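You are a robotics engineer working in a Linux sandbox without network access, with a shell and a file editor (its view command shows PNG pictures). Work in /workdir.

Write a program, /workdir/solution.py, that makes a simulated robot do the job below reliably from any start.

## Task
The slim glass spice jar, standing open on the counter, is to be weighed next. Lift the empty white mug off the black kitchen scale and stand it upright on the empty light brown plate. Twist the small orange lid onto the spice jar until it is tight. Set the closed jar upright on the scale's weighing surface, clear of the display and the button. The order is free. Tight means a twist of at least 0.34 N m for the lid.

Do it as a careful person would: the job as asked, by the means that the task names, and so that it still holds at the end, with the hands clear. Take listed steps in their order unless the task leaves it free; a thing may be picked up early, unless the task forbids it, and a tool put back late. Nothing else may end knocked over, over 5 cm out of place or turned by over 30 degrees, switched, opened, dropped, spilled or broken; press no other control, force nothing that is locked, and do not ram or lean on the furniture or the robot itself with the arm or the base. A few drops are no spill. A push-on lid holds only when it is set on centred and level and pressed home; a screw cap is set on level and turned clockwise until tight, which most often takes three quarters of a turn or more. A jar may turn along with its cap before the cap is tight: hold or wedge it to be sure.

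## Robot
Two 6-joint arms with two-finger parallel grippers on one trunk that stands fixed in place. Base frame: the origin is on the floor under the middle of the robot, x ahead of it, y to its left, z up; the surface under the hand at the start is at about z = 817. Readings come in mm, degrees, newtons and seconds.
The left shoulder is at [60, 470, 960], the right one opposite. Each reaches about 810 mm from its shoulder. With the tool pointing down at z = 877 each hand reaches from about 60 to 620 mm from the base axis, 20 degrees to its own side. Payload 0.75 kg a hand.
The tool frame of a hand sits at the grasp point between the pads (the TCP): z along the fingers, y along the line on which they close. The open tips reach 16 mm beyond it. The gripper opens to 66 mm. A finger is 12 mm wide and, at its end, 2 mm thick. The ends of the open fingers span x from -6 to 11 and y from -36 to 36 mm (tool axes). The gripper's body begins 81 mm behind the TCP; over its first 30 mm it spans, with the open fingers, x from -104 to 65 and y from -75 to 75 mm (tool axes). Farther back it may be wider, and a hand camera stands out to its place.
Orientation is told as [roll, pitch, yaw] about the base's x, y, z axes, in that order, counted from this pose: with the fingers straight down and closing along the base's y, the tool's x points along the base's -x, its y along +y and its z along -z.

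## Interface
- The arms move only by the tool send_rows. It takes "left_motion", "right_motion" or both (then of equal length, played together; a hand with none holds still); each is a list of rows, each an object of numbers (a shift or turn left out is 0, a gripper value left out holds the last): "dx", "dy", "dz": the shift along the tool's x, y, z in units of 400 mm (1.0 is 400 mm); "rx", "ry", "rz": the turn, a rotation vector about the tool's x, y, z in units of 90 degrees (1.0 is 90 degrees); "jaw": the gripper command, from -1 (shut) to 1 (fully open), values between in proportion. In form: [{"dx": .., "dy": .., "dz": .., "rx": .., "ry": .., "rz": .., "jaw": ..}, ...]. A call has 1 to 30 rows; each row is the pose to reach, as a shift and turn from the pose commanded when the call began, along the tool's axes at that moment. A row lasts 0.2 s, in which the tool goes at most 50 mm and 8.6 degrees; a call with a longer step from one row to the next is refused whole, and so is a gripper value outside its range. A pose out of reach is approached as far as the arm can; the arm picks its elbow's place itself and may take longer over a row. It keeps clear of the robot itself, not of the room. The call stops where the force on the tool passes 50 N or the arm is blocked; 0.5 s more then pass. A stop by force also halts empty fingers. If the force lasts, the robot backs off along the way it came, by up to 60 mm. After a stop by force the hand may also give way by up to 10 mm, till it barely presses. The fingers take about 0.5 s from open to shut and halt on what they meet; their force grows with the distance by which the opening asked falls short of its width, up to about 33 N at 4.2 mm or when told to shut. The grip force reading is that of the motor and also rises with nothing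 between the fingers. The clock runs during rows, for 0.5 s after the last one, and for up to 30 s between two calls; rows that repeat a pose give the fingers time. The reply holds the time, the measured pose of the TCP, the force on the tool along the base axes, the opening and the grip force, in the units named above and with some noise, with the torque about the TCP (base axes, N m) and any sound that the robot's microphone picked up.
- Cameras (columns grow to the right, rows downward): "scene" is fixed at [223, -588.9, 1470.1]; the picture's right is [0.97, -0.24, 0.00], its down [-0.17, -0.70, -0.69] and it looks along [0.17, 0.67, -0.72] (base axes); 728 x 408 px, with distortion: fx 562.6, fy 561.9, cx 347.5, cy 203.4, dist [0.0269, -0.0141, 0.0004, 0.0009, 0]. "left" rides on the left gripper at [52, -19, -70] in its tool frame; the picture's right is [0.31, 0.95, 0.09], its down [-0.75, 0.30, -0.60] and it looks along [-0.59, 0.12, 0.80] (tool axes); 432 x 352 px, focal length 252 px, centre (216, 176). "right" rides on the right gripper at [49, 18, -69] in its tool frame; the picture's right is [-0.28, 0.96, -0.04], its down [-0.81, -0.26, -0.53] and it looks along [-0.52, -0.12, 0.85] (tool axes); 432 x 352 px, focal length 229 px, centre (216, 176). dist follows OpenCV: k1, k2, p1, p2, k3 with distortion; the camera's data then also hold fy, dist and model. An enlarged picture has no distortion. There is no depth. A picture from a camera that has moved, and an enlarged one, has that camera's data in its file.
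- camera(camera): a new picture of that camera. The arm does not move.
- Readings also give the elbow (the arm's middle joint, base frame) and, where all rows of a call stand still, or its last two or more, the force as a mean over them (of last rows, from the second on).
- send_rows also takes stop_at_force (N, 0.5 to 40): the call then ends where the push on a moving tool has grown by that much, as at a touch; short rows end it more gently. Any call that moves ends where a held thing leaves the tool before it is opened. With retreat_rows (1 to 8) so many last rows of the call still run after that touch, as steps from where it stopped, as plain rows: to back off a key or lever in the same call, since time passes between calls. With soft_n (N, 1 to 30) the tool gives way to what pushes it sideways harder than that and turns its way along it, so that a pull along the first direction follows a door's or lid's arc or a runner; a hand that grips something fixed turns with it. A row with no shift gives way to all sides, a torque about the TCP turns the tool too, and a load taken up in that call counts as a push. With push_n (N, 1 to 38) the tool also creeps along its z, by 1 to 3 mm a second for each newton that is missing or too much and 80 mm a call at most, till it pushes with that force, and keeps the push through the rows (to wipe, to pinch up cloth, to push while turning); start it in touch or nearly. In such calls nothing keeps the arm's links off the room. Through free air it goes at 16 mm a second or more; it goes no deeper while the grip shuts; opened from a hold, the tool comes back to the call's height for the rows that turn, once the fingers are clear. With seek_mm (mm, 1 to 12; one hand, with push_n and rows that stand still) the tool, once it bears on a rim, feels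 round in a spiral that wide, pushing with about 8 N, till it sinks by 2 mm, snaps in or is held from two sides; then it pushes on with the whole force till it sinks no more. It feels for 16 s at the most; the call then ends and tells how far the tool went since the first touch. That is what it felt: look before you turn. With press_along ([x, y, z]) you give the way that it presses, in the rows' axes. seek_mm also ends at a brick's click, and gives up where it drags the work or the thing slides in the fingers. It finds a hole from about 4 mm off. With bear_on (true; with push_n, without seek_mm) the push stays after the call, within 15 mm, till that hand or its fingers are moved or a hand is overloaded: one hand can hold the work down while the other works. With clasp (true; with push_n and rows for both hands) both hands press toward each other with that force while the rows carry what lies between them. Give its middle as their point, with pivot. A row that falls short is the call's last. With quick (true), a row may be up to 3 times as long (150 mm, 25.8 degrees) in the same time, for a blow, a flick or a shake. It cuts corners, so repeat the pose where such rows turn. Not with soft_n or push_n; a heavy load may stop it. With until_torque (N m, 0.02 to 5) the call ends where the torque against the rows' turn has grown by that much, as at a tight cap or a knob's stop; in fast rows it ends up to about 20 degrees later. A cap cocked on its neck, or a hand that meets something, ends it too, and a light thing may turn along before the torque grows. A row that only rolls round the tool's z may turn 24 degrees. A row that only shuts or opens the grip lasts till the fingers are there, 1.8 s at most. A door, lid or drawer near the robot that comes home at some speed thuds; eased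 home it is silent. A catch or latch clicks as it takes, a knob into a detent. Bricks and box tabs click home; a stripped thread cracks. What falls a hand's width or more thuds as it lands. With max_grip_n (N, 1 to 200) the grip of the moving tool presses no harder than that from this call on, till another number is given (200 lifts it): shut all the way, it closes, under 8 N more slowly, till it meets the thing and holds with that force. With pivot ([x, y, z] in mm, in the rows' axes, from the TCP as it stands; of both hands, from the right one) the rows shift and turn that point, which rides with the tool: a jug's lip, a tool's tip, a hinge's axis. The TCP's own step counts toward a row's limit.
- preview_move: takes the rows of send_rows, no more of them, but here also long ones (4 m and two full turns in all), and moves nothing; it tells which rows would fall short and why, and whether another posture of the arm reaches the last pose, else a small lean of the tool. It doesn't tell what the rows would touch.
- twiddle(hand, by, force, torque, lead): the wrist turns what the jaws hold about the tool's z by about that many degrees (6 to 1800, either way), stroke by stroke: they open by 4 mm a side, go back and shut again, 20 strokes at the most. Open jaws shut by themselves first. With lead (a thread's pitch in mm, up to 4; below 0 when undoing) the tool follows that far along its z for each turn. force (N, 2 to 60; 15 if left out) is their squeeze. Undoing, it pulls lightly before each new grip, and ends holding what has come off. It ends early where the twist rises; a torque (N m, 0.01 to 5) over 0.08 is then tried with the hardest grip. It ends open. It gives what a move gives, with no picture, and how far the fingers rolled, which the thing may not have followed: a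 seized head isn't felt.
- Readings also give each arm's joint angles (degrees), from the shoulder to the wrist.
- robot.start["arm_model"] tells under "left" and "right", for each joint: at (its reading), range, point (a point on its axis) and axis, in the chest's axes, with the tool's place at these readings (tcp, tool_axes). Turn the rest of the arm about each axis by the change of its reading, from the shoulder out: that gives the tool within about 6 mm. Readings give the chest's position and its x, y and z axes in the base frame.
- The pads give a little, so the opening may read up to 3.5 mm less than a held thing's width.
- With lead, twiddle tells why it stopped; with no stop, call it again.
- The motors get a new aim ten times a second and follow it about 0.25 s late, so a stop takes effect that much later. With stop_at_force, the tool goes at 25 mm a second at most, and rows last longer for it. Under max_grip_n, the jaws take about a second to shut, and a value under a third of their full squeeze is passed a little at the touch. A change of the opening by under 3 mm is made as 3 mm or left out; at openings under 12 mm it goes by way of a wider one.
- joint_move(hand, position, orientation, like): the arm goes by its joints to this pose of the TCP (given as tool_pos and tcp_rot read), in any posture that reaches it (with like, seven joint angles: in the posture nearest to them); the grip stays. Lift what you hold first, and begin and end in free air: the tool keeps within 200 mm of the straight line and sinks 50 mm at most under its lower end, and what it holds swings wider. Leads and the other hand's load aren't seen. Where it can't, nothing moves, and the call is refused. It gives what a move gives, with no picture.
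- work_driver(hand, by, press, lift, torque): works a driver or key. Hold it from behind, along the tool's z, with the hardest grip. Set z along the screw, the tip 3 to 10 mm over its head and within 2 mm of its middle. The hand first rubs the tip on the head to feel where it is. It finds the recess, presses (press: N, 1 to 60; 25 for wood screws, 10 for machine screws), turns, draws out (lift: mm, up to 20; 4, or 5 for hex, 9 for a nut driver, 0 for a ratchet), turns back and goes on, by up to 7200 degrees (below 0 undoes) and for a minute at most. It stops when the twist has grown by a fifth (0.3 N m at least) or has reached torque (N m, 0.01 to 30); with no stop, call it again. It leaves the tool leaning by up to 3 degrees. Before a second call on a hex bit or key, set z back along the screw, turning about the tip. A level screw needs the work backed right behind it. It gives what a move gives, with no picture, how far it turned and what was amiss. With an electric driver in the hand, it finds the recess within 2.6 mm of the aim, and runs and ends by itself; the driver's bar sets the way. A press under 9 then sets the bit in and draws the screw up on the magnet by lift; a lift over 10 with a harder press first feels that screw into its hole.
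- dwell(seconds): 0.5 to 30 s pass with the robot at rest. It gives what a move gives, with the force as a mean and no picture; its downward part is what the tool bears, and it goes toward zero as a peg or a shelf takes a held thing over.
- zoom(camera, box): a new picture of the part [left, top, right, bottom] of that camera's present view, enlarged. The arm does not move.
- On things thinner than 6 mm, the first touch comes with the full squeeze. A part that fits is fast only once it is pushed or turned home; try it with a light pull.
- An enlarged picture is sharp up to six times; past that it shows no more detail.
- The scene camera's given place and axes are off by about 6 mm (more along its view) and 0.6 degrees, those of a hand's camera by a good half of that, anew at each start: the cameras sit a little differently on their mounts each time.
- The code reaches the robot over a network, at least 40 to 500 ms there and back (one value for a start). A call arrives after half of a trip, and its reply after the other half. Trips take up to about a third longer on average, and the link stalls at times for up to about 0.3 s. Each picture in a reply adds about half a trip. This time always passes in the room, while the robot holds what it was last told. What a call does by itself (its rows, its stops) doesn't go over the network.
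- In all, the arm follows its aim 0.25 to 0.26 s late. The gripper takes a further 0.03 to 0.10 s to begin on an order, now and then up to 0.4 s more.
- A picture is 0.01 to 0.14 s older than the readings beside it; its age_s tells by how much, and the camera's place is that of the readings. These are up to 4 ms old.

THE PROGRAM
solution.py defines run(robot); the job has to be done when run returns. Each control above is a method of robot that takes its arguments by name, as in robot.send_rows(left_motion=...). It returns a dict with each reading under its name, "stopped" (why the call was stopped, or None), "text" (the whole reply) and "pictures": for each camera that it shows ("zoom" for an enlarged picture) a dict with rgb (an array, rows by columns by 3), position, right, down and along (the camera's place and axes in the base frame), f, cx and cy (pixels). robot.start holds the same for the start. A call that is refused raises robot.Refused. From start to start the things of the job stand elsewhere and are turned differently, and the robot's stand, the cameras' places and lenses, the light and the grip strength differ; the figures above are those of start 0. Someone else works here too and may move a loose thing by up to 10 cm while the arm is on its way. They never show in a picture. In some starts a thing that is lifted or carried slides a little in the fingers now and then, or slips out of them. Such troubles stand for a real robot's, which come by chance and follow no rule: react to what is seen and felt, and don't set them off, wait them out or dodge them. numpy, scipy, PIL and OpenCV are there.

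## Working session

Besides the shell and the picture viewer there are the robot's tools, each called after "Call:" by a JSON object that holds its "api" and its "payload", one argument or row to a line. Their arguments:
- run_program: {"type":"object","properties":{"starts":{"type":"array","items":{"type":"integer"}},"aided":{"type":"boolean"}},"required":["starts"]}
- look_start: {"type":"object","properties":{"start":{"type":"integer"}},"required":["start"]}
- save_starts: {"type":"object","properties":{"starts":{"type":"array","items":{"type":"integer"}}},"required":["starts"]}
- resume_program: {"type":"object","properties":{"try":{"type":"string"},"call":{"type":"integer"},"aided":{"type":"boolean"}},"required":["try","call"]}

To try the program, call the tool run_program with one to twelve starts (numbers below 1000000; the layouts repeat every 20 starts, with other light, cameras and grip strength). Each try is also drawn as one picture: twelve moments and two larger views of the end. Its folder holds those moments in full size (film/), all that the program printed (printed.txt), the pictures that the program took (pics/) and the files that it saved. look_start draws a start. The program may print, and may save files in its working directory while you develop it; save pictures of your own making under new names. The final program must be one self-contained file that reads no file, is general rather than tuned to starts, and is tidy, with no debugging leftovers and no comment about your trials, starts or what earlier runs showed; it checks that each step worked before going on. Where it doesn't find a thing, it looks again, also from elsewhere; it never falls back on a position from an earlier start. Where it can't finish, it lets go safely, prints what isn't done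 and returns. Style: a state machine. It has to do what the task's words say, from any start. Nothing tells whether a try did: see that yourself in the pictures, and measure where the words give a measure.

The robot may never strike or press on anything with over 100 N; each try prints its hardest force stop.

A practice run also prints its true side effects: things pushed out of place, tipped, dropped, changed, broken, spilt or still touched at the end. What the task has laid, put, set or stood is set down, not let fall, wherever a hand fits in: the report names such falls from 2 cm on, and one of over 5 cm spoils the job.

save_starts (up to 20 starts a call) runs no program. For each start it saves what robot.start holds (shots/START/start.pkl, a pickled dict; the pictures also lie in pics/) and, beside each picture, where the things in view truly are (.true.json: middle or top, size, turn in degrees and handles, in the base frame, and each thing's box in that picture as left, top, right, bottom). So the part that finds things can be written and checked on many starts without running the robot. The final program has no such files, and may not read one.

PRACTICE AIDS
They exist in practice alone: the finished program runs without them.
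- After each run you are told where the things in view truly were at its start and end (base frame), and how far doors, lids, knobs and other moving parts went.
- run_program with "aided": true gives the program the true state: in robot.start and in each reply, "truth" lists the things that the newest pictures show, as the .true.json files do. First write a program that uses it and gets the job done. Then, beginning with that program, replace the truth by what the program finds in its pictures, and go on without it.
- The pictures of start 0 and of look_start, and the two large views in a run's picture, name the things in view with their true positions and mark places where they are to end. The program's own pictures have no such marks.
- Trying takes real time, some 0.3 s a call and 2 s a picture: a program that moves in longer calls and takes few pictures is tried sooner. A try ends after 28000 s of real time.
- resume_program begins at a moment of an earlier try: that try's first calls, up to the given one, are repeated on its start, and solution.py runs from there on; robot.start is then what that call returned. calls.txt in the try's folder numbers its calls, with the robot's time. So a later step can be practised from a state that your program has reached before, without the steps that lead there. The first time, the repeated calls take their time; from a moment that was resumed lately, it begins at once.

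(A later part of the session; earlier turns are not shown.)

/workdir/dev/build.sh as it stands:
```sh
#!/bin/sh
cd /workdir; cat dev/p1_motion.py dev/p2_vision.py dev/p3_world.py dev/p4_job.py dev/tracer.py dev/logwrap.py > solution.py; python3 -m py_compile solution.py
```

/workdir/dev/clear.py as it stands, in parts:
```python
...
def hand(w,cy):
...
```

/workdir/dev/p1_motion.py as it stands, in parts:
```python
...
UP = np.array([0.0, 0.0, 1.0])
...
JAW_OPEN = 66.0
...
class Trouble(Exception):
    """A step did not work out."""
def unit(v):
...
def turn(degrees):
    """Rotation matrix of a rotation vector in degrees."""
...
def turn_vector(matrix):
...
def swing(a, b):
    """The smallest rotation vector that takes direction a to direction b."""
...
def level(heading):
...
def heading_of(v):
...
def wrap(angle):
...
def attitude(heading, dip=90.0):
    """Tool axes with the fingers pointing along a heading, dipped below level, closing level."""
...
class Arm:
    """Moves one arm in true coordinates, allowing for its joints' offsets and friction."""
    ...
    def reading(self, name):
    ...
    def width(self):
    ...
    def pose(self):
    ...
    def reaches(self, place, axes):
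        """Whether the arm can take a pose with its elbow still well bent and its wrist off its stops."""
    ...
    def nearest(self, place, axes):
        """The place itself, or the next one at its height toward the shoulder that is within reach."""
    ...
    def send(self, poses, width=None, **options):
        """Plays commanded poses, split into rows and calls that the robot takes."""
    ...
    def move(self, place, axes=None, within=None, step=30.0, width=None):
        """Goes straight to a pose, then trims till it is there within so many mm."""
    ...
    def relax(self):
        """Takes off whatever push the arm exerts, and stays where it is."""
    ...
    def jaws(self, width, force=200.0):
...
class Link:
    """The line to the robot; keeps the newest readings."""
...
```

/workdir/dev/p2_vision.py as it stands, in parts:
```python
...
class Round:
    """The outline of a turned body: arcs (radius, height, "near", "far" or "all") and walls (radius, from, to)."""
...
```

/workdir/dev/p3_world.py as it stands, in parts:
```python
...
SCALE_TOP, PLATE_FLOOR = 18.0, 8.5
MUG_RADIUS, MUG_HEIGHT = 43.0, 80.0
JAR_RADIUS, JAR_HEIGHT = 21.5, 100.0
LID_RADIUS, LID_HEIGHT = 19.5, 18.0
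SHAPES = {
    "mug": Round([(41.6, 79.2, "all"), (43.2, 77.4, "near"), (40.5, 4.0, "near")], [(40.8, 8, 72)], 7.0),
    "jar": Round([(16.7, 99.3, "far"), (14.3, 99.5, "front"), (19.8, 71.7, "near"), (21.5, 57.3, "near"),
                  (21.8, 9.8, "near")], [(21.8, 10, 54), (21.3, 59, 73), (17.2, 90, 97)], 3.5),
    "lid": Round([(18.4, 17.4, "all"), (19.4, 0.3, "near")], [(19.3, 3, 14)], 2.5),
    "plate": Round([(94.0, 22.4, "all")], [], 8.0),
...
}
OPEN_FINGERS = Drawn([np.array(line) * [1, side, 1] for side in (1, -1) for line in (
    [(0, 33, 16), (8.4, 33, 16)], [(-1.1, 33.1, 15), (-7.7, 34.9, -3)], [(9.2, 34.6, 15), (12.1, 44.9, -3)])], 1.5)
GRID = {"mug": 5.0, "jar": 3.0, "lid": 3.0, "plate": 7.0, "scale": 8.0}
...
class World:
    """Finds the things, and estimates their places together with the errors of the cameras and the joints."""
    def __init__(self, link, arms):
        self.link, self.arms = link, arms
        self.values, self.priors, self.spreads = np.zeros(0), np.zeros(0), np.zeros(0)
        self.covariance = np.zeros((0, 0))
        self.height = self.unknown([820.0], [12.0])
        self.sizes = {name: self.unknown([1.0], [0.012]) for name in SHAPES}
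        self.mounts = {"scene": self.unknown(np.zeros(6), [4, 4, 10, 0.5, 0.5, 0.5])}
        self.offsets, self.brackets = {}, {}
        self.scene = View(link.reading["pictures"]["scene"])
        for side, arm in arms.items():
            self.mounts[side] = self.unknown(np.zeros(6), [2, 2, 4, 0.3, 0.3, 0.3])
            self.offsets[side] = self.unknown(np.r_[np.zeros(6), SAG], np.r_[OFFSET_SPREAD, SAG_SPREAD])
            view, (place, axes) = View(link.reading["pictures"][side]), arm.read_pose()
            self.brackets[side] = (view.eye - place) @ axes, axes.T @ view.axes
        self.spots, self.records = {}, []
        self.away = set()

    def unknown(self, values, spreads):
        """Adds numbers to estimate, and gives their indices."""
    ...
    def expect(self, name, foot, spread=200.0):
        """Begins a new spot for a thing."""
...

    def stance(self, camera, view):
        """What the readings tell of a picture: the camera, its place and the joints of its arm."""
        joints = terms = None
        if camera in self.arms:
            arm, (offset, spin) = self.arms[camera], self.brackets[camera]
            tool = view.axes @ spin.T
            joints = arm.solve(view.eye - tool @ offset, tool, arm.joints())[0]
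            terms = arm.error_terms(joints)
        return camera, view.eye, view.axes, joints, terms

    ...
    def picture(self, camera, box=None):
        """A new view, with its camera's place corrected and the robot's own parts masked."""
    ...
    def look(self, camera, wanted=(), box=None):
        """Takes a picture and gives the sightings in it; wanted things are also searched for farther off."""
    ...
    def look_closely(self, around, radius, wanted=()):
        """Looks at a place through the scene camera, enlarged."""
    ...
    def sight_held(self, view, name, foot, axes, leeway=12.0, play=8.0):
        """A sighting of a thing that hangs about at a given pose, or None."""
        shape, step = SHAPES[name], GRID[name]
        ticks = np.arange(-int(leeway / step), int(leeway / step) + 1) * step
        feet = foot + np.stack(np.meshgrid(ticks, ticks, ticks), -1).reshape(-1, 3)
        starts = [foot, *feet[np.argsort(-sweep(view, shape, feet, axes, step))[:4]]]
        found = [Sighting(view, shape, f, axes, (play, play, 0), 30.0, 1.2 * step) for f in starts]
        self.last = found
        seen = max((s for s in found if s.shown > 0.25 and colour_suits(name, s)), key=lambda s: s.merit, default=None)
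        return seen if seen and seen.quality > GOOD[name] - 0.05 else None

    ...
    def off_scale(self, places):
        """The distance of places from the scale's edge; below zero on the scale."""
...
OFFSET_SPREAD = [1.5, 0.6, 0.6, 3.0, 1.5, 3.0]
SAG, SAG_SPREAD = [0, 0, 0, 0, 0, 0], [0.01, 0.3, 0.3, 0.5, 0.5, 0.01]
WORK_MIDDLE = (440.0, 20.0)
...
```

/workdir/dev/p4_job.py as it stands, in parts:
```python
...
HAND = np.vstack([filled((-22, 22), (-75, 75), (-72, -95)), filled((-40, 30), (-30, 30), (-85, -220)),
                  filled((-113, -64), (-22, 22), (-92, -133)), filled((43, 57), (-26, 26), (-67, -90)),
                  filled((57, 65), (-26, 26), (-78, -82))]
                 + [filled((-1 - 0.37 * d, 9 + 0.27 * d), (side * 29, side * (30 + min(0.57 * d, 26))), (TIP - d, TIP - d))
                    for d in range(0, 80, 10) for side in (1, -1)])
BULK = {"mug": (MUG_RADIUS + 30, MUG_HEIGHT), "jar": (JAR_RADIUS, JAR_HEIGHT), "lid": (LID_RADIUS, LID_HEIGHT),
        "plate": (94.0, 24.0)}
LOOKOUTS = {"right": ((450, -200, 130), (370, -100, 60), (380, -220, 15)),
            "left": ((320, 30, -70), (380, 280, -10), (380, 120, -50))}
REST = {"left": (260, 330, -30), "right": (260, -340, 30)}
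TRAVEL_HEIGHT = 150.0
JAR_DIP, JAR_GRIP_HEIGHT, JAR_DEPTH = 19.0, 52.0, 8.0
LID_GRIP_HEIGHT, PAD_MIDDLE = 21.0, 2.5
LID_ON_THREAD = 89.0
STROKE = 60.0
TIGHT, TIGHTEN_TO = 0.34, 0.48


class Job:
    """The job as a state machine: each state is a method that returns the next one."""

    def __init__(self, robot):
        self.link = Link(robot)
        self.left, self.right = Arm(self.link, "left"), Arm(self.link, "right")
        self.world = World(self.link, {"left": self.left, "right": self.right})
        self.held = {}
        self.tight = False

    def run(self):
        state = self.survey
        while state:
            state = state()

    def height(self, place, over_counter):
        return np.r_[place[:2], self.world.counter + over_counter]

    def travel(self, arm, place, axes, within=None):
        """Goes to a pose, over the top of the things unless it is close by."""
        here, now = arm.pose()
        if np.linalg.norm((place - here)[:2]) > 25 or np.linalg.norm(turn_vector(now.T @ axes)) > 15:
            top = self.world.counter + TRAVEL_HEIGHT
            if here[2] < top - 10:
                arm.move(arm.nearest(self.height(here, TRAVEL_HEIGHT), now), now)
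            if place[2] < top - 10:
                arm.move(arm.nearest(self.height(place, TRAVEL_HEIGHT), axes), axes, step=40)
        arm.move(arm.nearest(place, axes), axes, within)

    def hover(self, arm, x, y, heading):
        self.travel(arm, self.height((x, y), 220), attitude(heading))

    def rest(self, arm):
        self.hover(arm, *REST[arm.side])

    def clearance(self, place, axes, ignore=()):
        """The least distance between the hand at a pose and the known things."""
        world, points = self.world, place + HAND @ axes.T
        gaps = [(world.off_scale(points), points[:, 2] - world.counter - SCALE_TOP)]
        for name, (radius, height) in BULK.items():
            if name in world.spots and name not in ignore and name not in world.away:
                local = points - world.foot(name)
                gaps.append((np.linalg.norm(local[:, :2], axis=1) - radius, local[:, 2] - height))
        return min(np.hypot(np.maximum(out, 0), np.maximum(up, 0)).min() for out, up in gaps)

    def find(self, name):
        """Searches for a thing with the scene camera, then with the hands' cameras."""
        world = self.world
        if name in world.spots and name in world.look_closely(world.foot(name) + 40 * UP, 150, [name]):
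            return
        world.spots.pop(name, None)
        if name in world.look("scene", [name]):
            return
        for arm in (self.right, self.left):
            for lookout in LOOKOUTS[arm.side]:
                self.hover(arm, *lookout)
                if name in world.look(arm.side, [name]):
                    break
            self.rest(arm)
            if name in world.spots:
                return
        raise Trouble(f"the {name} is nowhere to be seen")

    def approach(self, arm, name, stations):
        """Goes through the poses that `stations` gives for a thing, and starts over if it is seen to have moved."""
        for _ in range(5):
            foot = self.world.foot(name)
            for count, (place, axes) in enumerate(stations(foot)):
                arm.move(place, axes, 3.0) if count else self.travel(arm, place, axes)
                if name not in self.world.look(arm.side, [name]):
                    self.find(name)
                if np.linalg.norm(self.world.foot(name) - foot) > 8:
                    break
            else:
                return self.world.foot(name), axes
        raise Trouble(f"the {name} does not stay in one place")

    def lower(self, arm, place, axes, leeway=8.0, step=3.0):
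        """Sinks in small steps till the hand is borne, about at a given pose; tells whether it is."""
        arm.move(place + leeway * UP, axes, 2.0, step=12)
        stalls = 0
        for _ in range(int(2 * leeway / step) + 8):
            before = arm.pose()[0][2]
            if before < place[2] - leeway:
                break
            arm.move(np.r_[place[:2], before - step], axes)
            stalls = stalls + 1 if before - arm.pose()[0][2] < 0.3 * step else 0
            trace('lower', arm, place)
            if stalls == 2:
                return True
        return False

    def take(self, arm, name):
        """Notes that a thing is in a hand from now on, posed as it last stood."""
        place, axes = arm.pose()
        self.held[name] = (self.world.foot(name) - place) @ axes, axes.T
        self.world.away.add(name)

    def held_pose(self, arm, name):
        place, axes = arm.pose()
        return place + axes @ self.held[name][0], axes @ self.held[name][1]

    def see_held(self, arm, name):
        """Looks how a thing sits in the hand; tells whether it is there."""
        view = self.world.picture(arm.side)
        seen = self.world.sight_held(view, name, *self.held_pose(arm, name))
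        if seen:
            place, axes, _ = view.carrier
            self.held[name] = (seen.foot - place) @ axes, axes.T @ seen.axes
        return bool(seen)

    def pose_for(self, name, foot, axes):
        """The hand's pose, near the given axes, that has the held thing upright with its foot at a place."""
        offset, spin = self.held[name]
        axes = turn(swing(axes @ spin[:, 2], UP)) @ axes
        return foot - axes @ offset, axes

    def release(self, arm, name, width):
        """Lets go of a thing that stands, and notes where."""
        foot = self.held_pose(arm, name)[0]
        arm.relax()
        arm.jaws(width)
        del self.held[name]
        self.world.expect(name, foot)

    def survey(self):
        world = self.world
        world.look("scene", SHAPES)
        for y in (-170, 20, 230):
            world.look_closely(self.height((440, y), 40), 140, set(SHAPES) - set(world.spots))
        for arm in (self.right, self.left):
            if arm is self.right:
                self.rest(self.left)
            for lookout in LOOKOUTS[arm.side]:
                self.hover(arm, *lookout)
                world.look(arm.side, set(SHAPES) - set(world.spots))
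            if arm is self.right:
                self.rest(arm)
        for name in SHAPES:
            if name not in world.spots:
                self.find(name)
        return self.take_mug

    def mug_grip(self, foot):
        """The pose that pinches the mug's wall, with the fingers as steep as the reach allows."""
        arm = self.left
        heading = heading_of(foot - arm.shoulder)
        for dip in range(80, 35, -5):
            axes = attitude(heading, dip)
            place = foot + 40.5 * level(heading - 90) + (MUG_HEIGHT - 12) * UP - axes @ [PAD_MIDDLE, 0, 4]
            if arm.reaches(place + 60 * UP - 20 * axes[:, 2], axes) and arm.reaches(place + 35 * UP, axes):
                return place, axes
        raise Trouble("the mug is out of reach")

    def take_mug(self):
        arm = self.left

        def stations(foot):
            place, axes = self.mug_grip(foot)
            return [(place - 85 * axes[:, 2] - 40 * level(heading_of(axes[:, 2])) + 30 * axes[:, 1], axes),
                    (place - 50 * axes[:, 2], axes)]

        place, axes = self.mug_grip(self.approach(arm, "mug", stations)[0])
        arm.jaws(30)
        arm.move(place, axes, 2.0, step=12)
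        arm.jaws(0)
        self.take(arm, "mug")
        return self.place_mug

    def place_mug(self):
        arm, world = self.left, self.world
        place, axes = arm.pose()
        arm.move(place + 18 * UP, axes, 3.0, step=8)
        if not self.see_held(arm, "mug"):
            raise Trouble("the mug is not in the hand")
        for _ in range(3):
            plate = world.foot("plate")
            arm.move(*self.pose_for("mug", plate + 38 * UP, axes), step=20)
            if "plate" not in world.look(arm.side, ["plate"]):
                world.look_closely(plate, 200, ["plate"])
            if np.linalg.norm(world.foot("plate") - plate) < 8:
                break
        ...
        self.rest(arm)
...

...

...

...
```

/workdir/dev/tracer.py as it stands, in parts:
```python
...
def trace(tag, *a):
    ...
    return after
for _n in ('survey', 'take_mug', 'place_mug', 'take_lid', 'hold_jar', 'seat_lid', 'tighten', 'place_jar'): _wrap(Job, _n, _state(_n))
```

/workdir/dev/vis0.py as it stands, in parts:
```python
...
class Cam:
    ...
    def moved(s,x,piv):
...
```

```bash
cd /workdir/dev && python3 - <<'E'
p='p3_world.py'; s=open(p).read()
s=s.replace("SAG, SAG_SPREAD = [0, 0, 0, 0, 0, 0], [0.01, 0.3, 0.3, 0.5, 0.5, 0.01]","SAG_SPREAD = [0.01, 0.04, 0.08, 0.2, 0.25, 0.01]").replace("self.unknown(np.r_[np.zeros(6), SAG], np.r_[OFFSET_SPREAD, SAG_SPREAD])","self.unknown(np.zeros(12), OFFSET_SPREAD + SAG_SPREAD)")
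s=s.replace("OPEN_FINGERS = ","""LABEL, BODY = [(21.6, 57.3, "near"), (21.8, 9.8, "near")], [(21.8, 10, 54), (21.3, 59, 73)]
JAR_SHAPES = {
    ("open", "above"): SHAPES["jar"],
    ("open", "beside"): Round(LABEL + [(16.5, 99.3, "near"), (20.0, 0.5, "near")], BODY + [(17.0, 86, 97)], 3.5),
    ("closed", "above"): Round(LABEL + [(18.4, 102.6, "all"), (19.4, 85.5, "near")], BODY + [(19.3, 88, 99)], 3.5),
    ("closed", "beside"): Round(LABEL + [(19.0, 102.2, "near"), (19.4, 85.5, "near"), (20.0, 0.5, "near")],
                                BODY + [(19.3, 88, 99)], 3.5),
}
OPEN_FINGERS = """)
s=s.replace("        self.away = set()\n","        self.away, self.jar_state = set(), \"open\"\n")
s=s.replace('''    def stance(''','''    def shape(self, name, view):
        if name == "jar":
            return JAR_SHAPES[self.jar_state, "above" if view.eye[2] > self.counter + 140 else "beside"]
        return SHAPES[name]

    def stance(''').replace("shape, step = SHAPES[name], GRID[name]","shape, step = self.shape(name, view), GRID[name]")
open(p,'w').write(s)

p='p4_job.py'; s=open(p).read()
a=s.index('class Job:')
s=s[:a]+'''class Job:
    """The job as a state machine: each state is a method that returns the next one."""

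    def __init__(self, robot):
        self.link = Link(robot)
        self.left, self.right = Arm(self.link, "left"), Arm(self.link, "right")
        self.world = World(self.link, {"left": self.left, "right": self.right})
        self.holds = {}
        self.tight = False

    def run(self):
        state, setbacks = self.survey, 0
        while state:
            try:
                state = state()
            except Trouble as trouble:
                print(f"{state.__name__}: {trouble}")
                setbacks += 1
                state = self.recover if setbacks < MOST_SETBACKS else self.give_up if setbacks == MOST_SETBACKS else None
        print("Not done: " + "; ".join(self.undone()) if self.undone() else "The job is done.")

    # Moving and looking

    def height(self, place, over_counter):
        return np.r_[place[:2], self.world.counter + over_counter]

    def travel(self, arm, place, axes):
        """Goes to a pose, over the top of the things unless it is close by."""
        here, now = arm.pose()
        if np.linalg.norm((place - here)[:2]) > 25 or np.linalg.norm(turn_vector(now.T @ axes)) > 15:
            top = self.world.counter + TRAVEL_HEIGHT
            if here[2] < top - 10:
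                arm.move(arm.nearest(self.height(here, TRAVEL_HEIGHT), now), now)
            if place[2] < top - 10:
                arm.move(arm.nearest(self.height(place, TRAVEL_HEIGHT), axes), axes, step=40)
        arm.move(arm.nearest(place, axes), axes)

    def hover(self, arm, x, y, heading):
        self.travel(arm, self.height((x, y), 220), attitude(heading))

    def rest(self, arm):
        self.hover(arm, *REST[arm.side])

    def clearance(self, place, axes, ignore):
        """The least distance between the hand at a pose and the known things but one."""
        world, points = self.world, place + HAND @ axes.T
        gaps = [(world.off_scale(points), points[:, 2] - world.counter - SCALE_TOP)]
        for name, (radius, height) in BULK.items():
            if name in world.spots and name != ignore and name not in world.away:
                local = points - world.foot(name)
                gaps.append((np.linalg.norm(local[:, :2], axis=1) - radius, local[:, 2] - height))
        return min(np.hypot(np.maximum(out, 0), np.maximum(up, 0)).min() for out, up in gaps)

    def find(self, name):
        """Searches for a thing with the scene camera, then with the cameras of the free hands."""
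        world = self.world
        if name in world.spots and name in world.look_closely(world.foot(name) + 40 * UP, 150, [name]):
            return
        world.spots.pop(name, None)
        if name in world.look("scene", [name]):
            return
        free = [arm for arm in (self.right, self.left) if arm not in self.holds]
        for arm in free:
            self.rest(arm)
        for arm in free:
            for lookout in LOOKOUTS[arm.side]:
                self.hover(arm, *lookout)
                if name in world.look(arm.side, [name]):
                    break
            self.rest(arm)
            if name in world.spots:
                return
        raise Trouble(f"the {name} is nowhere to be seen")

    def approach(self, arm, name, stations):
        """Goes through the poses that `stations` gives for a thing, and starts over if it is seen to have moved."""
        world = self.world
        for _ in range(5):
            foot = world.foot(name)
            for count, (place, axes) in enumerate(stations(foot)):
                if count:
                    arm.move(arm.nearest(place, axes), axes, 3.0)
                else:
                    self.travel(arm, place, axes)
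                if name not in world.look(arm.side, [name]) and name not in world.look_closely(foot + 40 * UP, 150, [name]):
                    raise Trouble(f"the {name} is not where it was")
                if np.linalg.norm(world.foot(name) - foot) > 8:
                    break
            else:
                return world.foot(name) - foot
        raise Trouble(f"the {name} does not stay in one place")

    def lower(self, arm, place, axes, leeway=8.0, step=3.0):
        """Sinks in small steps till the hand is borne, about at a given pose; tells whether it is."""
        arm.move(place + leeway * UP, axes, 2.0, step=12)
        stalls = 0
        for _ in range(int(2 * leeway / step) + 8):
            here = arm.pose()[0]
            if here[2] < place[2] - 8:
                break
            arm.move(np.r_[(here if stalls else place)[:2], here[2] - step], axes)
            stalls = stalls + 1 if here[2] - arm.pose()[0][2] < 0.3 * step else 0
            trace('lower', arm, place)
            if stalls == 2:
                return True
        return False

    # Holding

    def grip(self, arm, name, width):
        """Shuts the fingers on a part of a thing of a given width."""
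        arm.jaws(0)
        if not max(width - 4.5, 1.5) < arm.width < width + 4.0:
            raise Trouble(f"the fingers missed the {name}")
        place, axes = arm.pose()
        self.holds[arm] = Hold(name, arm.width, (self.world.foot(name) - place) @ axes, axes.T)

    def check_hold(self, arm):
        hold = self.holds[arm]
        if arm.width < max(hold.width - 8.0, 1.2):
            raise Trouble(f"the {hold.name} has left the fingers")

    def lift(self, arm, height):
        self.world.away.add(self.holds[arm].name)
        place, axes = arm.pose()
        arm.move(arm.nearest(place + height * UP, axes), axes, 3.0, step=8)
        self.check_hold(arm)

    def see_held(self, arm):
        """Looks how the thing sits in the hand."""
        hold, view = self.holds[arm], self.world.picture(arm.side)
        place, axes, _ = view.carrier
        seen = self.world.sight_held(view, hold.name, place + axes @ hold.foot, axes @ hold.axes)
        if seen:
            hold.foot, hold.axes = (seen.foot - place) @ axes, axes.T @ seen.axes

    def set_down(self, arm, foot):
        """Stands the held thing on a place that is close below it, and lets go."""
        place, axes = self.holds[arm].pose_for(foot, arm.pose()[1])
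        borne = self.lower(arm, place, axes)
        self.check_hold(arm)
        if not borne:
            raise Trouble(f"nothing bears the {self.holds[arm].name}")
        self.let_go(arm)

    def let_go(self, arm):
        """Opens the fingers and draws them back along their length."""
        hold = self.holds.pop(arm, None)
        place, axes = arm.pose()
        if hold and (hold.name != "lid" or self.world.jar_state == "open"):
            self.world.expect(hold.name, place + axes @ hold.foot)
        arm.relax()
        arm.jaws(min(arm.width + 22, JAW_OPEN))
        if place[2] < self.world.counter + TRAVEL_HEIGHT:
            arm.move(arm.nearest(place - 55 * axes[:, 2] + 3 * UP, axes), axes, step=12)
        arm.jaws(JAW_OPEN)

    # Grips and goals

    def mug_grip(self, foot):
        """The pose that pinches the mug's wall, with the fingers as steep as the reach allows."""
        arm, plate = self.left, self.world.foot("plate")
        heading = heading_of(foot - arm.shoulder)
        for dip in range(80, 35, -5):
            axes = attitude(heading, dip)
            offset = 40.5 * level(heading - 90) + (MUG_HEIGHT - 14) * UP - axes @ [PAD_MIDDLE, 0, 4]
            if all(arm.reaches(self.height(end, 55) + offset, axes) for end in (foot, plate)):
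                return foot + offset, axes
        raise Trouble("the mug or the plate is out of reach")

    def top_grip(self, name, point):
        """The right hand's pose that takes a round thing from above, turned to keep clear of the others."""
        poses = []
        for dip in (90, 82, 74, 66, 58, 50):
            for heading in range(-120, 220, 10):
                axes = attitude(heading, dip)
                place = point - axes @ [PAD_MIDDLE, 0, 11]
                if self.right.reaches(place + 20 * UP, axes):
                    room = min(self.clearance(place, axes, name), 16)
                    poses.append((room + dip / 2 - abs(wrap(heading - 160)) / 50, place, axes))
        if not poses:
            raise Trouble(f"the {name} is out of reach")
        return max(poses, key=lambda pose: pose[0])[1:]

    def jar_grip(self, foot):
        """The left hand's pose that holds the jar from the side with room to spare, or None."""
        poses = []
        for heading in range(-70, 16, 5):
            axes = attitude(heading, JAR_DIP)
            place = foot + JAR_GRIP_HEIGHT * UP - axes @ [PAD_MIDDLE, 0, JAR_DEPTH]
            room = min(self.clearance(place - back * axes[:, 2], axes, "jar") for back in (0, 20, 45))
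            if room > 6 and self.left.reaches(place + 30 * UP, axes) and self.left.reaches(place, axes):
                poses.append((min(room, 14) - abs(heading + 35) / 5, place, axes))
        if poses and self.right.reaches(foot + TRAVEL_HEIGHT * UP, attitude(90)):
            return max(poses, key=lambda pose: pose[0])[1:]
        return None

    def pan(self):
        """The middle of the weighing surface, which lies off the scale's middle, away from the display."""
        return self.world.foot("scale") + 18 * level(self.world.spots["scale"].yaw) + SCALE_TOP * UP

    def undone(self):
        """The parts of the job that are not known to be done."""
        world, known = self.world, set(self.world.spots) - self.world.away
        done = {
            MUG_TASK: {"mug", "plate"} <= known and np.linalg.norm((world.foot("mug") - world.foot("plate"))[:2]) < 20,
            LID_TASK: self.tight,
            JAR_TASK: {"jar", "scale"} <= known and np.linalg.norm((world.foot("jar") - self.pan())[:2]) < 30,
        }
        return [task for task in done if not done[task]]

    # States

    def survey(self):
        world = self.world
        world.look("scene", SHAPES)
        for y in (-170, 20, 230):
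            world.look_closely(self.height((440, y), 40), 140, set(SHAPES) - set(world.spots))
        for arm, other in ((self.right, self.left), (self.left, self.right)):
            self.rest(other)
            for lookout in LOOKOUTS[arm.side]:
                self.hover(arm, *lookout)
                world.look(arm.side, set(SHAPES) - set(world.spots))
        return self.choose

    def choose(self):
        world = self.world
        for name in SHAPES:
            if name not in world.spots:
                self.find(name)
        undone = self.undone()
        if not undone:
            return None
        if MUG_TASK in undone:
            return self.take_mug
        if not self.jar_grip(world.foot("jar")):
            return self.shift_jar
        return self.take_lid if world.jar_state == "open" else self.hold_jar

    def inspect(self):
        """With the hands clear, looks where everything stands."""
        world = self.world
        self.rest(self.right)
        self.rest(self.left)
        seen = set(world.look("scene"))
        for name in SHAPES:
            if name not in seen and name not in world.away:
                self.find(name)
        return self.choose

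    def take_mug(self):
        arm = self.left

        def stations(foot):
            place, axes = self.mug_grip(foot)
            return [(place - 85 * axes[:, 2] - 30 * level(heading_of(axes[:, 2])) + 30 * axes[:, 1], axes),
                    (place - 50 * axes[:, 2], axes)]

        self.approach(arm, "mug", stations)
        place, axes = self.mug_grip(self.world.foot("mug"))
        arm.move(place - 45 * axes[:, 2], axes, 3.0, width=30)
        arm.move(place, axes, 2.0, step=12)
        self.grip(arm, "mug", 4.0)
        self.lift(arm, CARRY_HEIGHT - self.world.spots["mug"].lift)
        return self.place_mug

    def place_mug(self):
        arm, world = self.left, self.world
        for _ in range(3):
            plate = world.foot("plate")
            arm.move(*self.holds[arm].pose_for(plate + CARRY_HEIGHT * UP, arm.pose()[1]), step=20)
            self.check_hold(arm)
            world.look_closely(plate, 200, ["plate"])
            if np.linalg.norm(world.foot("plate") - plate) < 8:
                break
        self.set_down(arm, world.foot("plate") + PLATE_FLOOR * UP)
        self.travel(arm, world.foot("plate") + 200 * UP - 40 * level(-30), attitude(-30))
        world.look(arm.side, ["mug", "plate"])
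        return self.inspect

    def shift_jar(self):
        """Stands the jar where both hands can work on it."""
        arm, world = self.right, self.world

        def stations(foot):
            place, axes = self.top_grip("jar", foot + 68 * UP)
            return [(place + 130 * UP, axes), (place + 65 * UP + 25 * axes[:, 0], axes)]

        self.approach(arm, "jar", stations)
        foot = world.foot("jar")
        others = [(world.foot(name), BULK[name][0]) for name in ("mug", "plate", "lid") if name not in world.away]
        goals = [self.pan() * [1, 1, 0] + world.counter * UP + turn(world.spots["scale"].yaw * UP) @ [x, y, 0]
                 for x in range(-110, 30, 15) for y in range(-220, -130, 15)]
        goals = [goal for goal in goals if all(np.linalg.norm(goal - other) > radius + 55 for other, radius in others)
                 and all(self.jar_grip(goal + 8 * level(way)) for way in (0, 120, 240))]
        if not goals:
            raise Trouble("there is no room to work on the jar")
        goal = min(goals, key=lambda place: np.linalg.norm(place - foot))
        place, axes = self.top_grip("jar", foot + 68 * UP)
        arm.move(arm.nearest(place + 60 * UP, axes), axes, 3.0)
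        arm.move(place, axes, 1.5, step=10)
        self.grip(arm, "jar", 2 * JAR_RADIUS)
        self.lift(arm, CARRY_HEIGHT - world.spots["jar"].lift)
        arm.move(*self.holds[arm].pose_for(goal + CARRY_HEIGHT * UP, axes), step=15)
        self.set_down(arm, goal)
        return self.inspect

    def take_lid(self):
        arm, world = self.right, self.world

        def stations(foot):
            place, axes = self.top_grip("lid", foot + 10 * UP)
            return [(place + 125 * UP, axes), (place - 25 * axes[:, 2], axes)]

        self.approach(arm, "lid", stations)
        axes = arm.pose()[1]
        axes = turn(swing(axes[:, 1], unit(axes[:, 1] * [1, 1, 0]))) @ axes
        arm.move(world.foot("lid") + 10 * UP - axes @ [PAD_MIDDLE, 0, 11], axes, 1.2, step=8, width=56)
        self.grip(arm, "lid", 2 * LID_RADIUS)
        self.lift(arm, 15)
        self.see_held(arm)
        return self.hold_jar

    def hold_jar(self):
        arm, world = self.left, self.world

        def stations(foot):
            if not self.jar_grip(foot):
                raise Trouble("the jar cannot be held where it stands")
            place, axes = self.jar_grip(foot)
            heading = heading_of(axes[:, 2])
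            return [(foot - 130 * level(heading) + 150 * UP, attitude(heading, 60)),
                    (place - 100 * axes[:, 2], attitude(heading, JAR_DIP + 10)), (place - 45 * axes[:, 2], axes)]

        self.approach(arm, "jar", stations)
        axes = attitude(heading_of(arm.pose()[1][:, 2]), JAR_DIP)
        arm.move(world.foot("jar") + JAR_GRIP_HEIGHT * UP - axes @ [PAD_MIDDLE, 0, JAR_DEPTH], axes, 1.2, step=10)
        self.grip(arm, "jar", 2 * JAR_RADIUS)
        world.expect("jar", world.foot("jar"), 2.0)
        world.look(arm.side)
        return self.place_jar if self.tight else self.seat_lid if world.jar_state == "open" else self.tighten

    def stroke_heading(self):
        """The right hand's heading at the start of a stroke, at which it keeps clear of the left hand."""
        facing = heading_of(self.left.pose()[1][:, 2]) + 180 + STROKE / 2
        return min(facing, heading_of(self.world.foot("jar") - self.right.shoulder) + 155)

    def seat_lid(self):
        arm, world, hold = self.right, self.world, self.holds[self.right]
        place, axes = hold.pose_for(world.foot("jar") + 125 * UP, attitude(self.stroke_heading()))
        self.travel(arm, place - 24 * axes[:, 0], axes)
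        self.check_hold(arm)
        self.see_held(arm)
        world.look(arm.side)
        for miss in [0 * UP] + [2.0 * level(way) for way in range(0, 360, 60)]:
            place, axes = hold.pose_for(world.foot("jar") + LID_ON_THREAD * UP + miss, axes)
            arm.move(place + 17 * UP, axes, 0.8)
            trace('hover', self)
            self.lower(arm, place, axes, 16)
            trace('seated', self)
            self.check_hold(arm)
            if arm.pose()[0][2] < place[2] + 4:
                world.jar_state = "closed"
                return self.tighten
            arm.relax()
            arm.move(place + 20 * UP, axes, 3.0)
            self.see_held(arm)
        raise Trouble("the lid does not go down on the neck")

    def twist(self, degrees):
        """Turns the lid clockwise, and gives the torque against that."""
        arm = self.right
        place, axes = arm.aim
        middle = place + axes @ self.holds[arm].foot
        spin = turn(-degrees * UP)
        arm.send([(middle + spin @ (place - middle), spin @ axes)] * 2)
        self.check_hold(arm)
        self.check_hold(self.left)
        return arm.reading("torque")[2]

    def regrip_lid(self, sunk):
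        """Takes the lid anew at the start of a stroke."""
        arm, axes = self.right, attitude(self.stroke_heading())
        grip = np.array([PAD_MIDDLE, 0, 21.0])
        place = self.world.foot("jar") + (LID_ON_THREAD - sunk) * UP - axes @ grip
        if self.holds.pop(arm, None):
            arm.relax()
            arm.jaws(52)
        else:
            self.travel(arm, place + 35 * UP, axes)
        arm.move(place, axes, 1.3, step=10, width=52)
        self.grip(arm, "lid", 2 * LID_RADIUS)
        self.holds[arm].foot = grip

    def tighten(self):
        arm, torques = self.right, []
        for stroke in range(14):
            if stroke or arm not in self.holds or arm.pose()[1][2, 2] > -0.997:
                self.regrip_lid(min(0.5 + 0.6 * stroke, 3.0))
            turned = 0.0
            while turned < STROKE:
                free = min(np.median(torques), 0.12) if torques else 0.1
                step = 1.5 if torques and torques[-1] - free > 0.15 else 4.0
                torques.append(self.twist(step))
                turned += step
                if torques[-1] - free > TIGHTEN_TO:
                    trace('tight', self, torques)
                    self.tight = True
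                    self.left.relax()
                    self.let_go(arm)
                    self.rest(arm)
                    return self.place_jar
            trace('stroke', self, torques[-8:])
        raise Trouble("the lid does not get tight")

    def place_jar(self):
        arm, world = self.left, self.world
        world.look_closely(world.foot("scale"), 220, ["scale"])
        self.lift(arm, SCALE_TOP + 12 - world.spots["jar"].lift)
        arm.move(*self.holds[arm].pose_for(self.pan() + 12 * UP, arm.pose()[1]), step=20)
        self.check_hold(arm)
        self.see_held(arm)
        self.set_down(arm, self.pan())
        trace('end', self)
        return self.inspect

    def recover(self):
        self.free_hands()
        return self.inspect

    def give_up(self):
        self.free_hands()
        self.rest(self.right)
        self.rest(self.left)

    def free_hands(self):
        """Puts what is still carried back where it stood, and lets go of everything."""
        world = self.world
        for arm in (self.right, self.left):
            hold = self.holds.get(arm)
            carried = hold and hold.name in world.away and (hold.name != "lid" or world.jar_state == "open")
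            if carried and arm.width > max(hold.width - 8.0, 1.2):
                here, axes = arm.pose()
                place, axes = hold.pose_for(world.foot(hold.name), hold.axes.T)
                top = max(here[2], place[2]) + 20
                arm.move(np.r_[here[:2], top])
                arm.move(arm.nearest(np.r_[place[:2], top], axes), axes, step=20)
                self.lower(arm, place, axes)
            self.let_go(arm)


def run(robot):
    Job(robot).run()
'''
s=s.replace('''class Job:''','''class Hold:
    """A thing in a hand: the opening on it, and its foot and axes in the tool's axes."""

    def __init__(self, name, width, foot, axes):
        self.name, self.width, self.foot, self.axes = name, width, foot, axes

    def pose_for(self, foot, axes):
        """The hand's pose, near the given axes, that has the thing upright with its foot at a place."""
        axes = turn(swing(axes @ self.axes[:, 2], UP)) @ axes
        return foot - axes @ self.foot, axes


class Job:''')
s=s.replace("TRAVEL_HEIGHT = 150.0\n","TRAVEL_HEIGHT, CARRY_HEIGHT = 150.0, 36.0\n").replace("LID_GRIP_HEIGHT, PAD_MIDDLE = 21.0, 2.5","PAD_MIDDLE = 2.5")
s=s.replace("TIGHT, TIGHTEN_TO = 0.34, 0.48\n",'''TIGHT, TIGHTEN_TO = 0.34, 0.48
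MOST_SETBACKS = 3
MUG_TASK, LID_TASK, JAR_TASK = "stand the mug on the plate", "twist the lid on tight", "set the jar on the scale"
''')
open(p,'w').write(s)
p='tracer.py'; s=open(p).read()
s=s.replace("'tighten', 'place_jar')","'tighten', 'place_jar', 'shift_jar', 'recover')")
open(p,'w').write(s)
E
./build.sh
```

```text
(no output)
```

Call:
{"api": "run_program", "payload": {
  "starts": [23,26,29,32,34,35],
  "aided": true
}}

```text
start 23: the program ran to its end; ended at 311 s after 184 calls; force stops 0; side effects: toast plate was pushed out of place; jug was pushed out of place; plate was pushed out of place; picture: runs/015_start23/film.png
truly, at the start (base frame, mm): enamel mug middle [442.0, -50.0, 885.0], turned 75.0 degrees; plate top [533.0, 205.0, 836.0], turned -117.0 degrees; spice jar middle [330.0, -174.0, 877.0], turned -164.0 degrees; kitchen scale tare button middle [323.0, -91.0, 846.0], slid to -0.0 (shut 0.0, open 2.0); kitchen scale middle [421.0, -60.0, 836.0], turned -105.0 degrees; lid middle [433.0, -245.0, 836.0], turned 125.0 degrees; plate middle [533.0, 205.0, 839.0], turned -117.0 degrees; enamel mug middle [601.0, -295.0, 867.0], turned 146.0 degrees; enamel mug middle [597.0, -420.0, 867.0], turned -144.0 degrees
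truly, at the end (base frame, mm): enamel mug middle [619.0, 355.0, 868.0], turned 75.0 degrees; spice jar middle [330.0, -174.0, 877.0], turned -164.0 degrees; kitchen scale pan top [438.0, -65.0, 845.0], turned -105.0 degrees; lid middle [433.0, -245.0, 836.0], turned 125.0 degrees; kitchen scale tare button middle [323.0, -91.0, 846.0], slid to -0.0 (shut 0.0, open 2.0); dish brush middle [306.0, -671.0, 847.0], turned 75.0 degrees; kitchen scale middle [421.0, -60.0, 836.0], turned -105.0 degrees; enamel mug middle [601.0, -295.0, 867.0], turned 146.0 degrees; enamel mug middle [597.0, -420.0, 867.0], turned -144.0 degrees; teaspoon middle [587.0, -174.0, 834.0], turned 45.0 degrees
truly, parts that move: kitchen scale tare button slides from 0 (shut) to 2 (open) mm: -0 at the start, -0 to -0 on the way, -0 at the end; toaster browning dial turns from 0 (shut) to 250 (open) degrees: 100 at the start, 100 to 100 on the way, 100 at the end; toaster lever slides from 0 (shut) to 76 (open) mm: -0 at the start, -0 to -0 on the way, -0 at the end; kettle switch turns from 0 (shut) to 14 (open) degrees: 0 at the start, 0 to 0 on the way, 0 at the end; utensil drawer slides from 0 (shut) to 380 (open) mm: 0 at the start, 0 to 0 on the way, 0 at the end; kettle lid turns from 0 (shut) to 82 (open) degrees: -0 at the start, -0 to -0 on the way, -0 at the end; toaster cancel button slides from 0 (shut) to 2 (open) mm: -0 at the start, -0 to -0 on the way, -0 at the end; timer dial turns from 0 (shut) to 355 (open) degrees: 0 at the start, 0 to 0 on the way, 0 at the end
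inspect: the plate is nowhere to be seen
inspect: the plate is nowhere to be seen
inspect: the plate is nowhere to be seen
Not done: stand the mug on the plate; twist the lid on tight; set the jar on the scale

start 26: the program ran to its end; ended at 401 s after 318 calls; force stops 0; side effects: none; picture: runs/015_start26/film.png
truly, at the start (base frame, mm): enamel mug middle [442.0, 88.0, 880.0], turned 91.0 degrees; plate top [491.0, 293.0, 831.0], turned 144.0 degrees; spice jar middle [355.0, -80.0, 872.0], turned -92.0 degrees; kitchen scale middle [425.0, 73.0, 831.0], turned -89.0 degrees; kitchen scale tare button middle [339.0, 17.0, 841.0], slid to -0.0 (shut 0.0, open 2.0); plate middle [491.0, 293.0, 834.0], turned 144.0 degrees; lid middle [530.0, -108.0, 831.0], turned 113.0 degrees; teaspoon middle [633.0, -6.0, 829.0], turned 57.0 degrees; toaster cancel button middle [706.0, 46.0, 860.0], slid to -0.0 (shut 0.0, open 2.0); timer dial middle [712.0, 352.0, 870.0], turned to 0.0 degrees (shut 0.0, open 355.0); kitchen timer middle [712.0, 352.0, 839.0], turned -127.0 degrees; enamel mug middle [637.0, -153.0, 862.0], turned 156.0 degrees; toaster browning dial middle [709.0, -14.0, 860.0], turned to 100.0 degrees (shut 0.0, open 250.0)
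truly, at the end (base frame, mm): enamel mug middle [491.0, 306.0, 871.0], turned 90.0 degrees; spice jar middle [446.0, 70.0, 890.0], turned -93.0 degrees; kitchen scale pan top [443.0, 73.0, 840.0], turned -89.0 degrees; plate middle [491.0, 293.0, 834.0], turned 144.0 degrees; lid middle [446.0, 70.0, 935.0], turned -141.0 degrees; dish brush middle [398.0, -629.0, 842.0], turned 94.0 degrees; kitchen scale middle [425.0, 73.0, 831.0], turned -89.0 degrees; kitchen scale tare button middle [339.0, 17.0, 841.0], slid to -0.0 (shut 0.0, open 2.0); measuring jug middle [505.0, 614.0, 895.0], turned -39.0 degrees; enamel mug middle [656.0, -276.0, 862.0], turned -134.0 degrees
truly, parts that move: kitchen scale tare button slides from 0 (shut) to 2 (open) mm: -0 at the start, -0 to -0 on the way, -0 at the end; toaster cancel button slides from 0 (shut) to 2 (open) mm: -0 at the start, -0 to -0 on the way, -0 at the end; timer dial turns from 0 (shut) to 355 (open) degrees: 0 at the start, 0 to 0 on the way, 0 at the end; toaster browning dial turns from 0 (shut) to 250 (open) degrees: 100 at the start, 100 to 100 on the way, 100 at the end; utensil drawer slides from 0 (shut) to 380 (open) mm: 0 at the start, 0 to 0 on the way, 0 at the end; kettle switch turns from 0 (shut) to 14 (open) degrees: 0 at the start, 0 to 0 on the way, 0 at the end; kettle lid turns from 0 (shut) to 82 (open) degrees: -0 at the start, -0 to -0 on the way, -0 at the end; toaster lever slides from 0 (shut) to 76 (open) mm: -0 at the start, -0 to -0 on the way, -0 at the end
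The job is done.

start 29: the program ran to its end; ended at 328 s after 245 calls; force stops 0; side effects: none; picture: runs/015_start29/film.png
truly, at the start (base frame, mm): enamel mug middle [444.0, 27.0, 880.0], turned 84.0 degrees; plate top [373.0, 296.0, 831.0], turned 170.0 degrees; spice jar middle [392.0, -138.0, 872.0], turned -1.0 degrees; kitchen scale tare button middle [334.0, -33.0, 841.0], slid to -0.0 (shut 0.0, open 2.0); kitchen scale middle [425.0, 14.0, 831.0], turned -96.0 degrees; plate middle [373.0, 296.0, 834.0], turned 170.0 degrees; lid middle [543.0, -134.0, 831.0], turned 52.0 degrees; teaspoon middle [637.0, -61.0, 829.0], turned 151.0 degrees; enamel mug middle [645.0, -236.0, 862.0], turned 153.0 degrees
truly, at the end (base frame, mm): enamel mug middle [374.0, 307.0, 871.0], turned 89.0 degrees; spice jar middle [443.0, 11.0, 890.0], turned -3.0 degrees; kitchen scale pan top [443.0, 12.0, 840.0], turned -96.0 degrees; plate middle [373.0, 296.0, 834.0], turned 170.0 degrees; measuring jug middle [550.0, 508.0, 895.0], turned -37.0 degrees; kitchen scale tare button middle [334.0, -33.0, 841.0], slid to -0.0 (shut 0.0, open 2.0); lid middle [443.0, 11.0, 935.0], turned -136.0 degrees; dish brush middle [409.0, -660.0, 842.0], turned 94.0 degrees; kitchen scale middle [425.0, 14.0, 831.0], turned -96.0 degrees; enamel mug middle [656.0, -360.0, 862.0], turned -137.0 degrees
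truly, parts that move: kitchen scale tare button slides from 0 (shut) to 2 (open) mm: -0 at the start, -0 to -0 on the way, -0 at the end; toaster browning dial turns from 0 (shut) to 250 (open) degrees: 100 at the start, 100 to 100 on the way, 100 at the end; toaster cancel button slides from 0 (shut) to 2 (open) mm: -0 at the start, -0 to -0 on the way, -0 at the end; utensil drawer slides from 0 (shut) to 380 (open) mm: 0 at the start, 0 to 0 on the way, 0 at the end; toaster lever slides from 0 (shut) to 76 (open) mm: -0 at the start, -0 to -0 on the way, -0 at the end; kettle switch turns from 0 (shut) to 14 (open) degrees: 0 at the start, 0 to 0 on the way, 0 at the end; timer dial turns from 0 (shut) to 355 (open) degrees: 0 at the start, 0 to 0 on the way, 0 at the end; middle galley drawer slides from 0 (shut) to 380 (open) mm: 0 at the start, 0 to 0 on the way, 0 at the end
solution.py:491: RuntimeWarning: invalid value encountered in divide
  scores[part] = match / ((field[..., 2] + 0.3) * weights).sum(1)
solution.py:427: RuntimeWarning: invalid value encountered in scalar divide
  self.shown = self.weights.sum() / weights.sum()
The job is done.

start 32: the program ran to its end; ended at 415 s after 337 calls; force stops 3, the hardest at 50 N; side effects: scale was pushed out of place; spice jar/cap is still touched; picture: runs/015_start32/film.png
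truly, at the start (base frame, mm): enamel mug middle [419.0, 74.0, 874.0], turned 98.0 degrees; plate top [359.0, 333.0, 825.0], turned -132.0 degrees; spice jar middle [405.0, -68.0, 866.0], turned -30.0 degrees; kitchen scale tare button middle [326.0, -10.0, 836.0], slid to -0.0 (shut 0.0, open 2.0); kitchen scale middle [404.0, 56.0, 825.0], turned -82.0 degrees; plate middle [359.0, 333.0, 828.0], turned -132.0 degrees; lid middle [520.0, -89.0, 825.0], turned 152.0 degrees; teaspoon middle [583.0, -1.0, 824.0], turned 106.0 degrees; enamel mug middle [635.0, -145.0, 856.0], turned 157.0 degrees
truly, at the end (base frame, mm): enamel mug middle [360.0, 340.0, 865.0], turned 99.0 degrees; spice jar middle [418.0, 52.0, 867.0], turned -50.0 degrees; lid middle [418.0, 52.0, 911.0], turned -8.0 degrees; kitchen scale tare button middle [318.0, 90.0, 836.0], slid to -0.0 (shut 0.0, open 2.0); kitchen scale middle [395.0, 157.0, 825.0], turned -81.0 degrees; teaspoon middle [583.0, -1.0, 824.0], turned 106.0 degrees; plate middle [360.0, 332.0, 828.0], turned -132.0 degrees; toaster cancel button middle [702.0, 54.0, 854.0], slid to -0.0 (shut 0.0, open 2.0); toaster browning dial middle [706.0, -6.0, 854.0], turned to 100.0 degrees (shut 0.0, open 250.0); enamel mug middle [635.0, -145.0, 856.0], turned 157.0 degrees; toaster lever middle [811.0, 37.0, 943.0], slid to -0.0 (shut 0.0, open 76.0); measuring jug middle [553.0, 569.0, 889.0], turned -18.0 degrees; toaster middle [841.0, 41.0, 911.0], turned -83.0 degrees; kettle switch middle [824.0, -106.0, 854.0], turned to 0.0 degrees (shut 0.0, open 14.0)
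truly, parts that move: kitchen scale tare button slides from 0 (shut) to 2 (open) mm: -0 at the start, -0 to -0 on the way, -0 at the end; toaster browning dial turns from 0 (shut) to 250 (open) degrees: 100 at the start, 100 to 100 on the way, 100 at the end; toaster cancel button slides from 0 (shut) to 2 (open) mm: -0 at the start, -0 to -0 on the way, -0 at the end; utensil drawer slides from 0 (shut) to 380 (open) mm: 0 at the start, 0 to 0 on the way, 0 at the end; kettle switch turns from 0 (shut) to 14 (open) degrees: 0 at the start, 0 to 0 on the way, 0 at the end; toaster lever slides from 0 (shut) to 76 (open) mm: -0 at the start, -0 to -0 on the way, -0 at the end; timer dial turns from 0 (shut) to 355 (open) degrees: 0 at the start, 0 to 0 on the way, 0 at the end; kettle lid turns from 0 (shut) to 82 (open) degrees: -0 at the start, -0 to -0 on the way, -0 at the end
solution.py:491: RuntimeWarning: invalid value encountered in divide
  scores[part] = match / ((field[..., 2] + 0.3) * weights).sum(1)
solution.py:427: RuntimeWarning: invalid value encountered in scalar divide
  self.shown = self.weights.sum() / weights.sum()
hold_jar: the left arm cannot reach [400. -65. 873.]
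shift_jar: the right arm was stopped: stopped in row 1 (right hand): the force on the tool passed its limit at 50 N (the readings are from after the stop); the commanded pose is now the measured one
recover: the right arm was stopped: stopped in row 1 (right hand): the force on the tool passed its limit at 50 N (the readings are from after the stop); the commanded pose is now the measured one
give_up: the right arm was stopped: stopped in row 1 (right hand): the force on the tool passed its limit at 50 N (the readings are from after the stop); the commanded pose is now the measured one
Not done: set the jar on the scale

start 34: the program ran to its end; ended at 316 s after 202 calls; force stops 0; side effects: none; picture: runs/015_start34/film.png
truly, at the start (base frame, mm): enamel mug middle [408.0, -35.0, 887.0], turned 85.0 degrees; plate top [366.0, 180.0, 838.0], turned 79.0 degrees; spice jar middle [278.0, -186.0, 879.0], turned -40.0 degrees; kitchen scale tare button middle [298.0, -95.0, 849.0], slid to -0.0 (shut 0.0, open 2.0); kitchen scale middle [389.0, -49.0, 838.0], turned -95.0 degrees; plate middle [366.0, 180.0, 841.0], turned 79.0 degrees; lid middle [444.0, -256.0, 838.0], turned 55.0 degrees; teaspoon middle [548.0, -79.0, 837.0], turned 79.0 degrees; enamel mug middle [577.0, -288.0, 869.0], turned 148.0 degrees
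truly, at the end (base frame, mm): enamel mug middle [368.0, 194.0, 878.0], turned 84.0 degrees; spice jar middle [405.0, -49.0, 897.0], turned -39.0 degrees; kitchen scale pan top [407.0, -50.0, 847.0], turned -95.0 degrees; plate middle [366.0, 180.0, 841.0], turned 79.0 degrees; kitchen scale tare button middle [298.0, -95.0, 849.0], slid to -0.0 (shut 0.0, open 2.0); lid middle [405.0, -49.0, 943.0], turned -102.0 degrees; enamel mug middle [577.0, -288.0, 869.0], turned 148.0 degrees; enamel mug middle [576.0, -413.0, 869.0], turned -142.0 degrees; measuring jug middle [592.0, 435.0, 902.0], turned -124.0 degrees; kitchen scale middle [389.0, -49.0, 838.0], turned -95.0 degrees
truly, parts that move: kitchen scale tare button slides from 0 (shut) to 2 (open) mm: -0 at the start, -0 to -0 on the way, -0 at the end; toaster browning dial turns from 0 (shut) to 250 (open) degrees: 100 at the start, 100 to 100 on the way, 100 at the end; toaster cancel button slides from 0 (shut) to 2 (open) mm: -0 at the start, -0 to -0 on the way, -0 at the end; toaster lever slides from 0 (shut) to 76 (open) mm: -0 at the start, -0 to -0 on the way, -0 at the end; kettle switch turns from 0 (shut) to 14 (open) degrees: 0 at the start, 0 to 0 on the way, 0 at the end; utensil drawer slides from 0 (shut) to 380 (open) mm: 0 at the start, 0 to 0 on the way, 0 at the end; timer dial turns from 0 (shut) to 355 (open) degrees: 0 at the start, 0 to 0 on the way, 0 at the end; right hob knob turns from 0 (shut) to 175 (open) degrees: 0 at the start, 0 to 0 on the way, 0 at the end
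solution.py:491: RuntimeWarning: invalid value encountered in divide
  scores[part] = match / ((field[..., 2] + 0.3) * weights).sum(1)
solution.py:427: RuntimeWarning: invalid value encountered in scalar divide
  self.shown = self.weights.sum() / weights.sum()
The job is done.

start 35: the program ran to its end; ended at 510 s after 384 calls; force stops 0; side effects: plate was pushed out of place; picture: runs/015_start35/film.png
truly, at the start (base frame, mm): enamel mug middle [478.0, -5.0, 887.0], turned 90.0 degrees; plate top [527.0, 235.0, 838.0], turned 13.0 degrees; spice jar middle [349.0, -147.0, 879.0], turned 119.0 degrees; kitchen scale pan top [478.0, -20.0, 847.0], turned -90.0 degrees; lid middle [445.0, -191.0, 838.0], turned 83.0 degrees; kitchen scale tare button middle [374.0, -74.0, 848.0], slid to -0.0 (shut 0.0, open 2.0); kitchen scale middle [460.0, -20.0, 838.0], turned -90.0 degrees; enamel mug middle [639.0, -252.0, 869.0], turned 146.0 degrees; plate middle [527.0, 235.0, 841.0], turned 13.0 degrees; enamel mug middle [634.0, -377.0, 869.0], turned -144.0 degrees
truly, at the end (base frame, mm): enamel mug middle [549.0, 380.0, 878.0], turned 94.0 degrees; plate top [550.0, 364.0, 838.0], turned 23.0 degrees; spice jar middle [478.0, -20.0, 897.0], turned 121.0 degrees; kitchen scale pan top [478.0, -20.0, 847.0], turned -90.0 degrees; kitchen scale tare button middle [374.0, -74.0, 848.0], slid to -0.0 (shut 0.0, open 2.0); plate middle [550.0, 364.0, 841.0], turned 23.0 degrees; dish brush middle [349.0, -691.0, 849.0], turned 85.0 degrees; lid middle [478.0, -20.0, 942.0], turned 162.0 degrees; enamel mug middle [634.0, -377.0, 869.0], turned -144.0 degrees; kitchen scale middle [460.0, -20.0, 838.0], turned -90.0 degrees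; enamel mug middle [639.0, -252.0, 869.0], turned 146.0 degrees; measuring jug middle [639.0, 506.0, 902.0], turned -52.0 degrees
truly, parts that move: kitchen scale tare button slides from 0 (shut) to 2 (open) mm: -0 at the start, -0 to -0 on the way, -0 at the end; toaster browning dial turns from 0 (shut) to 250 (open) degrees: 100 at the start, 100 to 100 on the way, 100 at the end; toaster cancel button slides from 0 (shut) to 2 (open) mm: -0 at the start, -0 to -0 on the way, -0 at the end; utensil drawer slides from 0 (shut) to 380 (open) mm: 0 at the start, 0 to 0 on the way, 0 at the end; toaster lever slides from 0 (shut) to 76 (open) mm: -0 at the start, -0 to -0 on the way, -0 at the end; kettle switch turns from 0 (shut) to 14 (open) degrees: 0 at the start, 0 to 0 on the way, 0 at the end; timer dial turns from 0 (shut) to 355 (open) degrees: 0 at the start, 0 to 0 on the way, 0 at the end; right hob knob turns from 0 (shut) to 175 (open) degrees: 0 at the start, 0 to 0 on the way, 0 at the end
solution.py:491: RuntimeWarning: invalid value encountered in divide
  scores[part] = match / ((field[..., 2] + 0.3) * weights).sum(1)
solution.py:427: RuntimeWarning: invalid value encountered in scalar divide
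  self.shown = self.weights.sum() / weights.sum()
The job is done.
```

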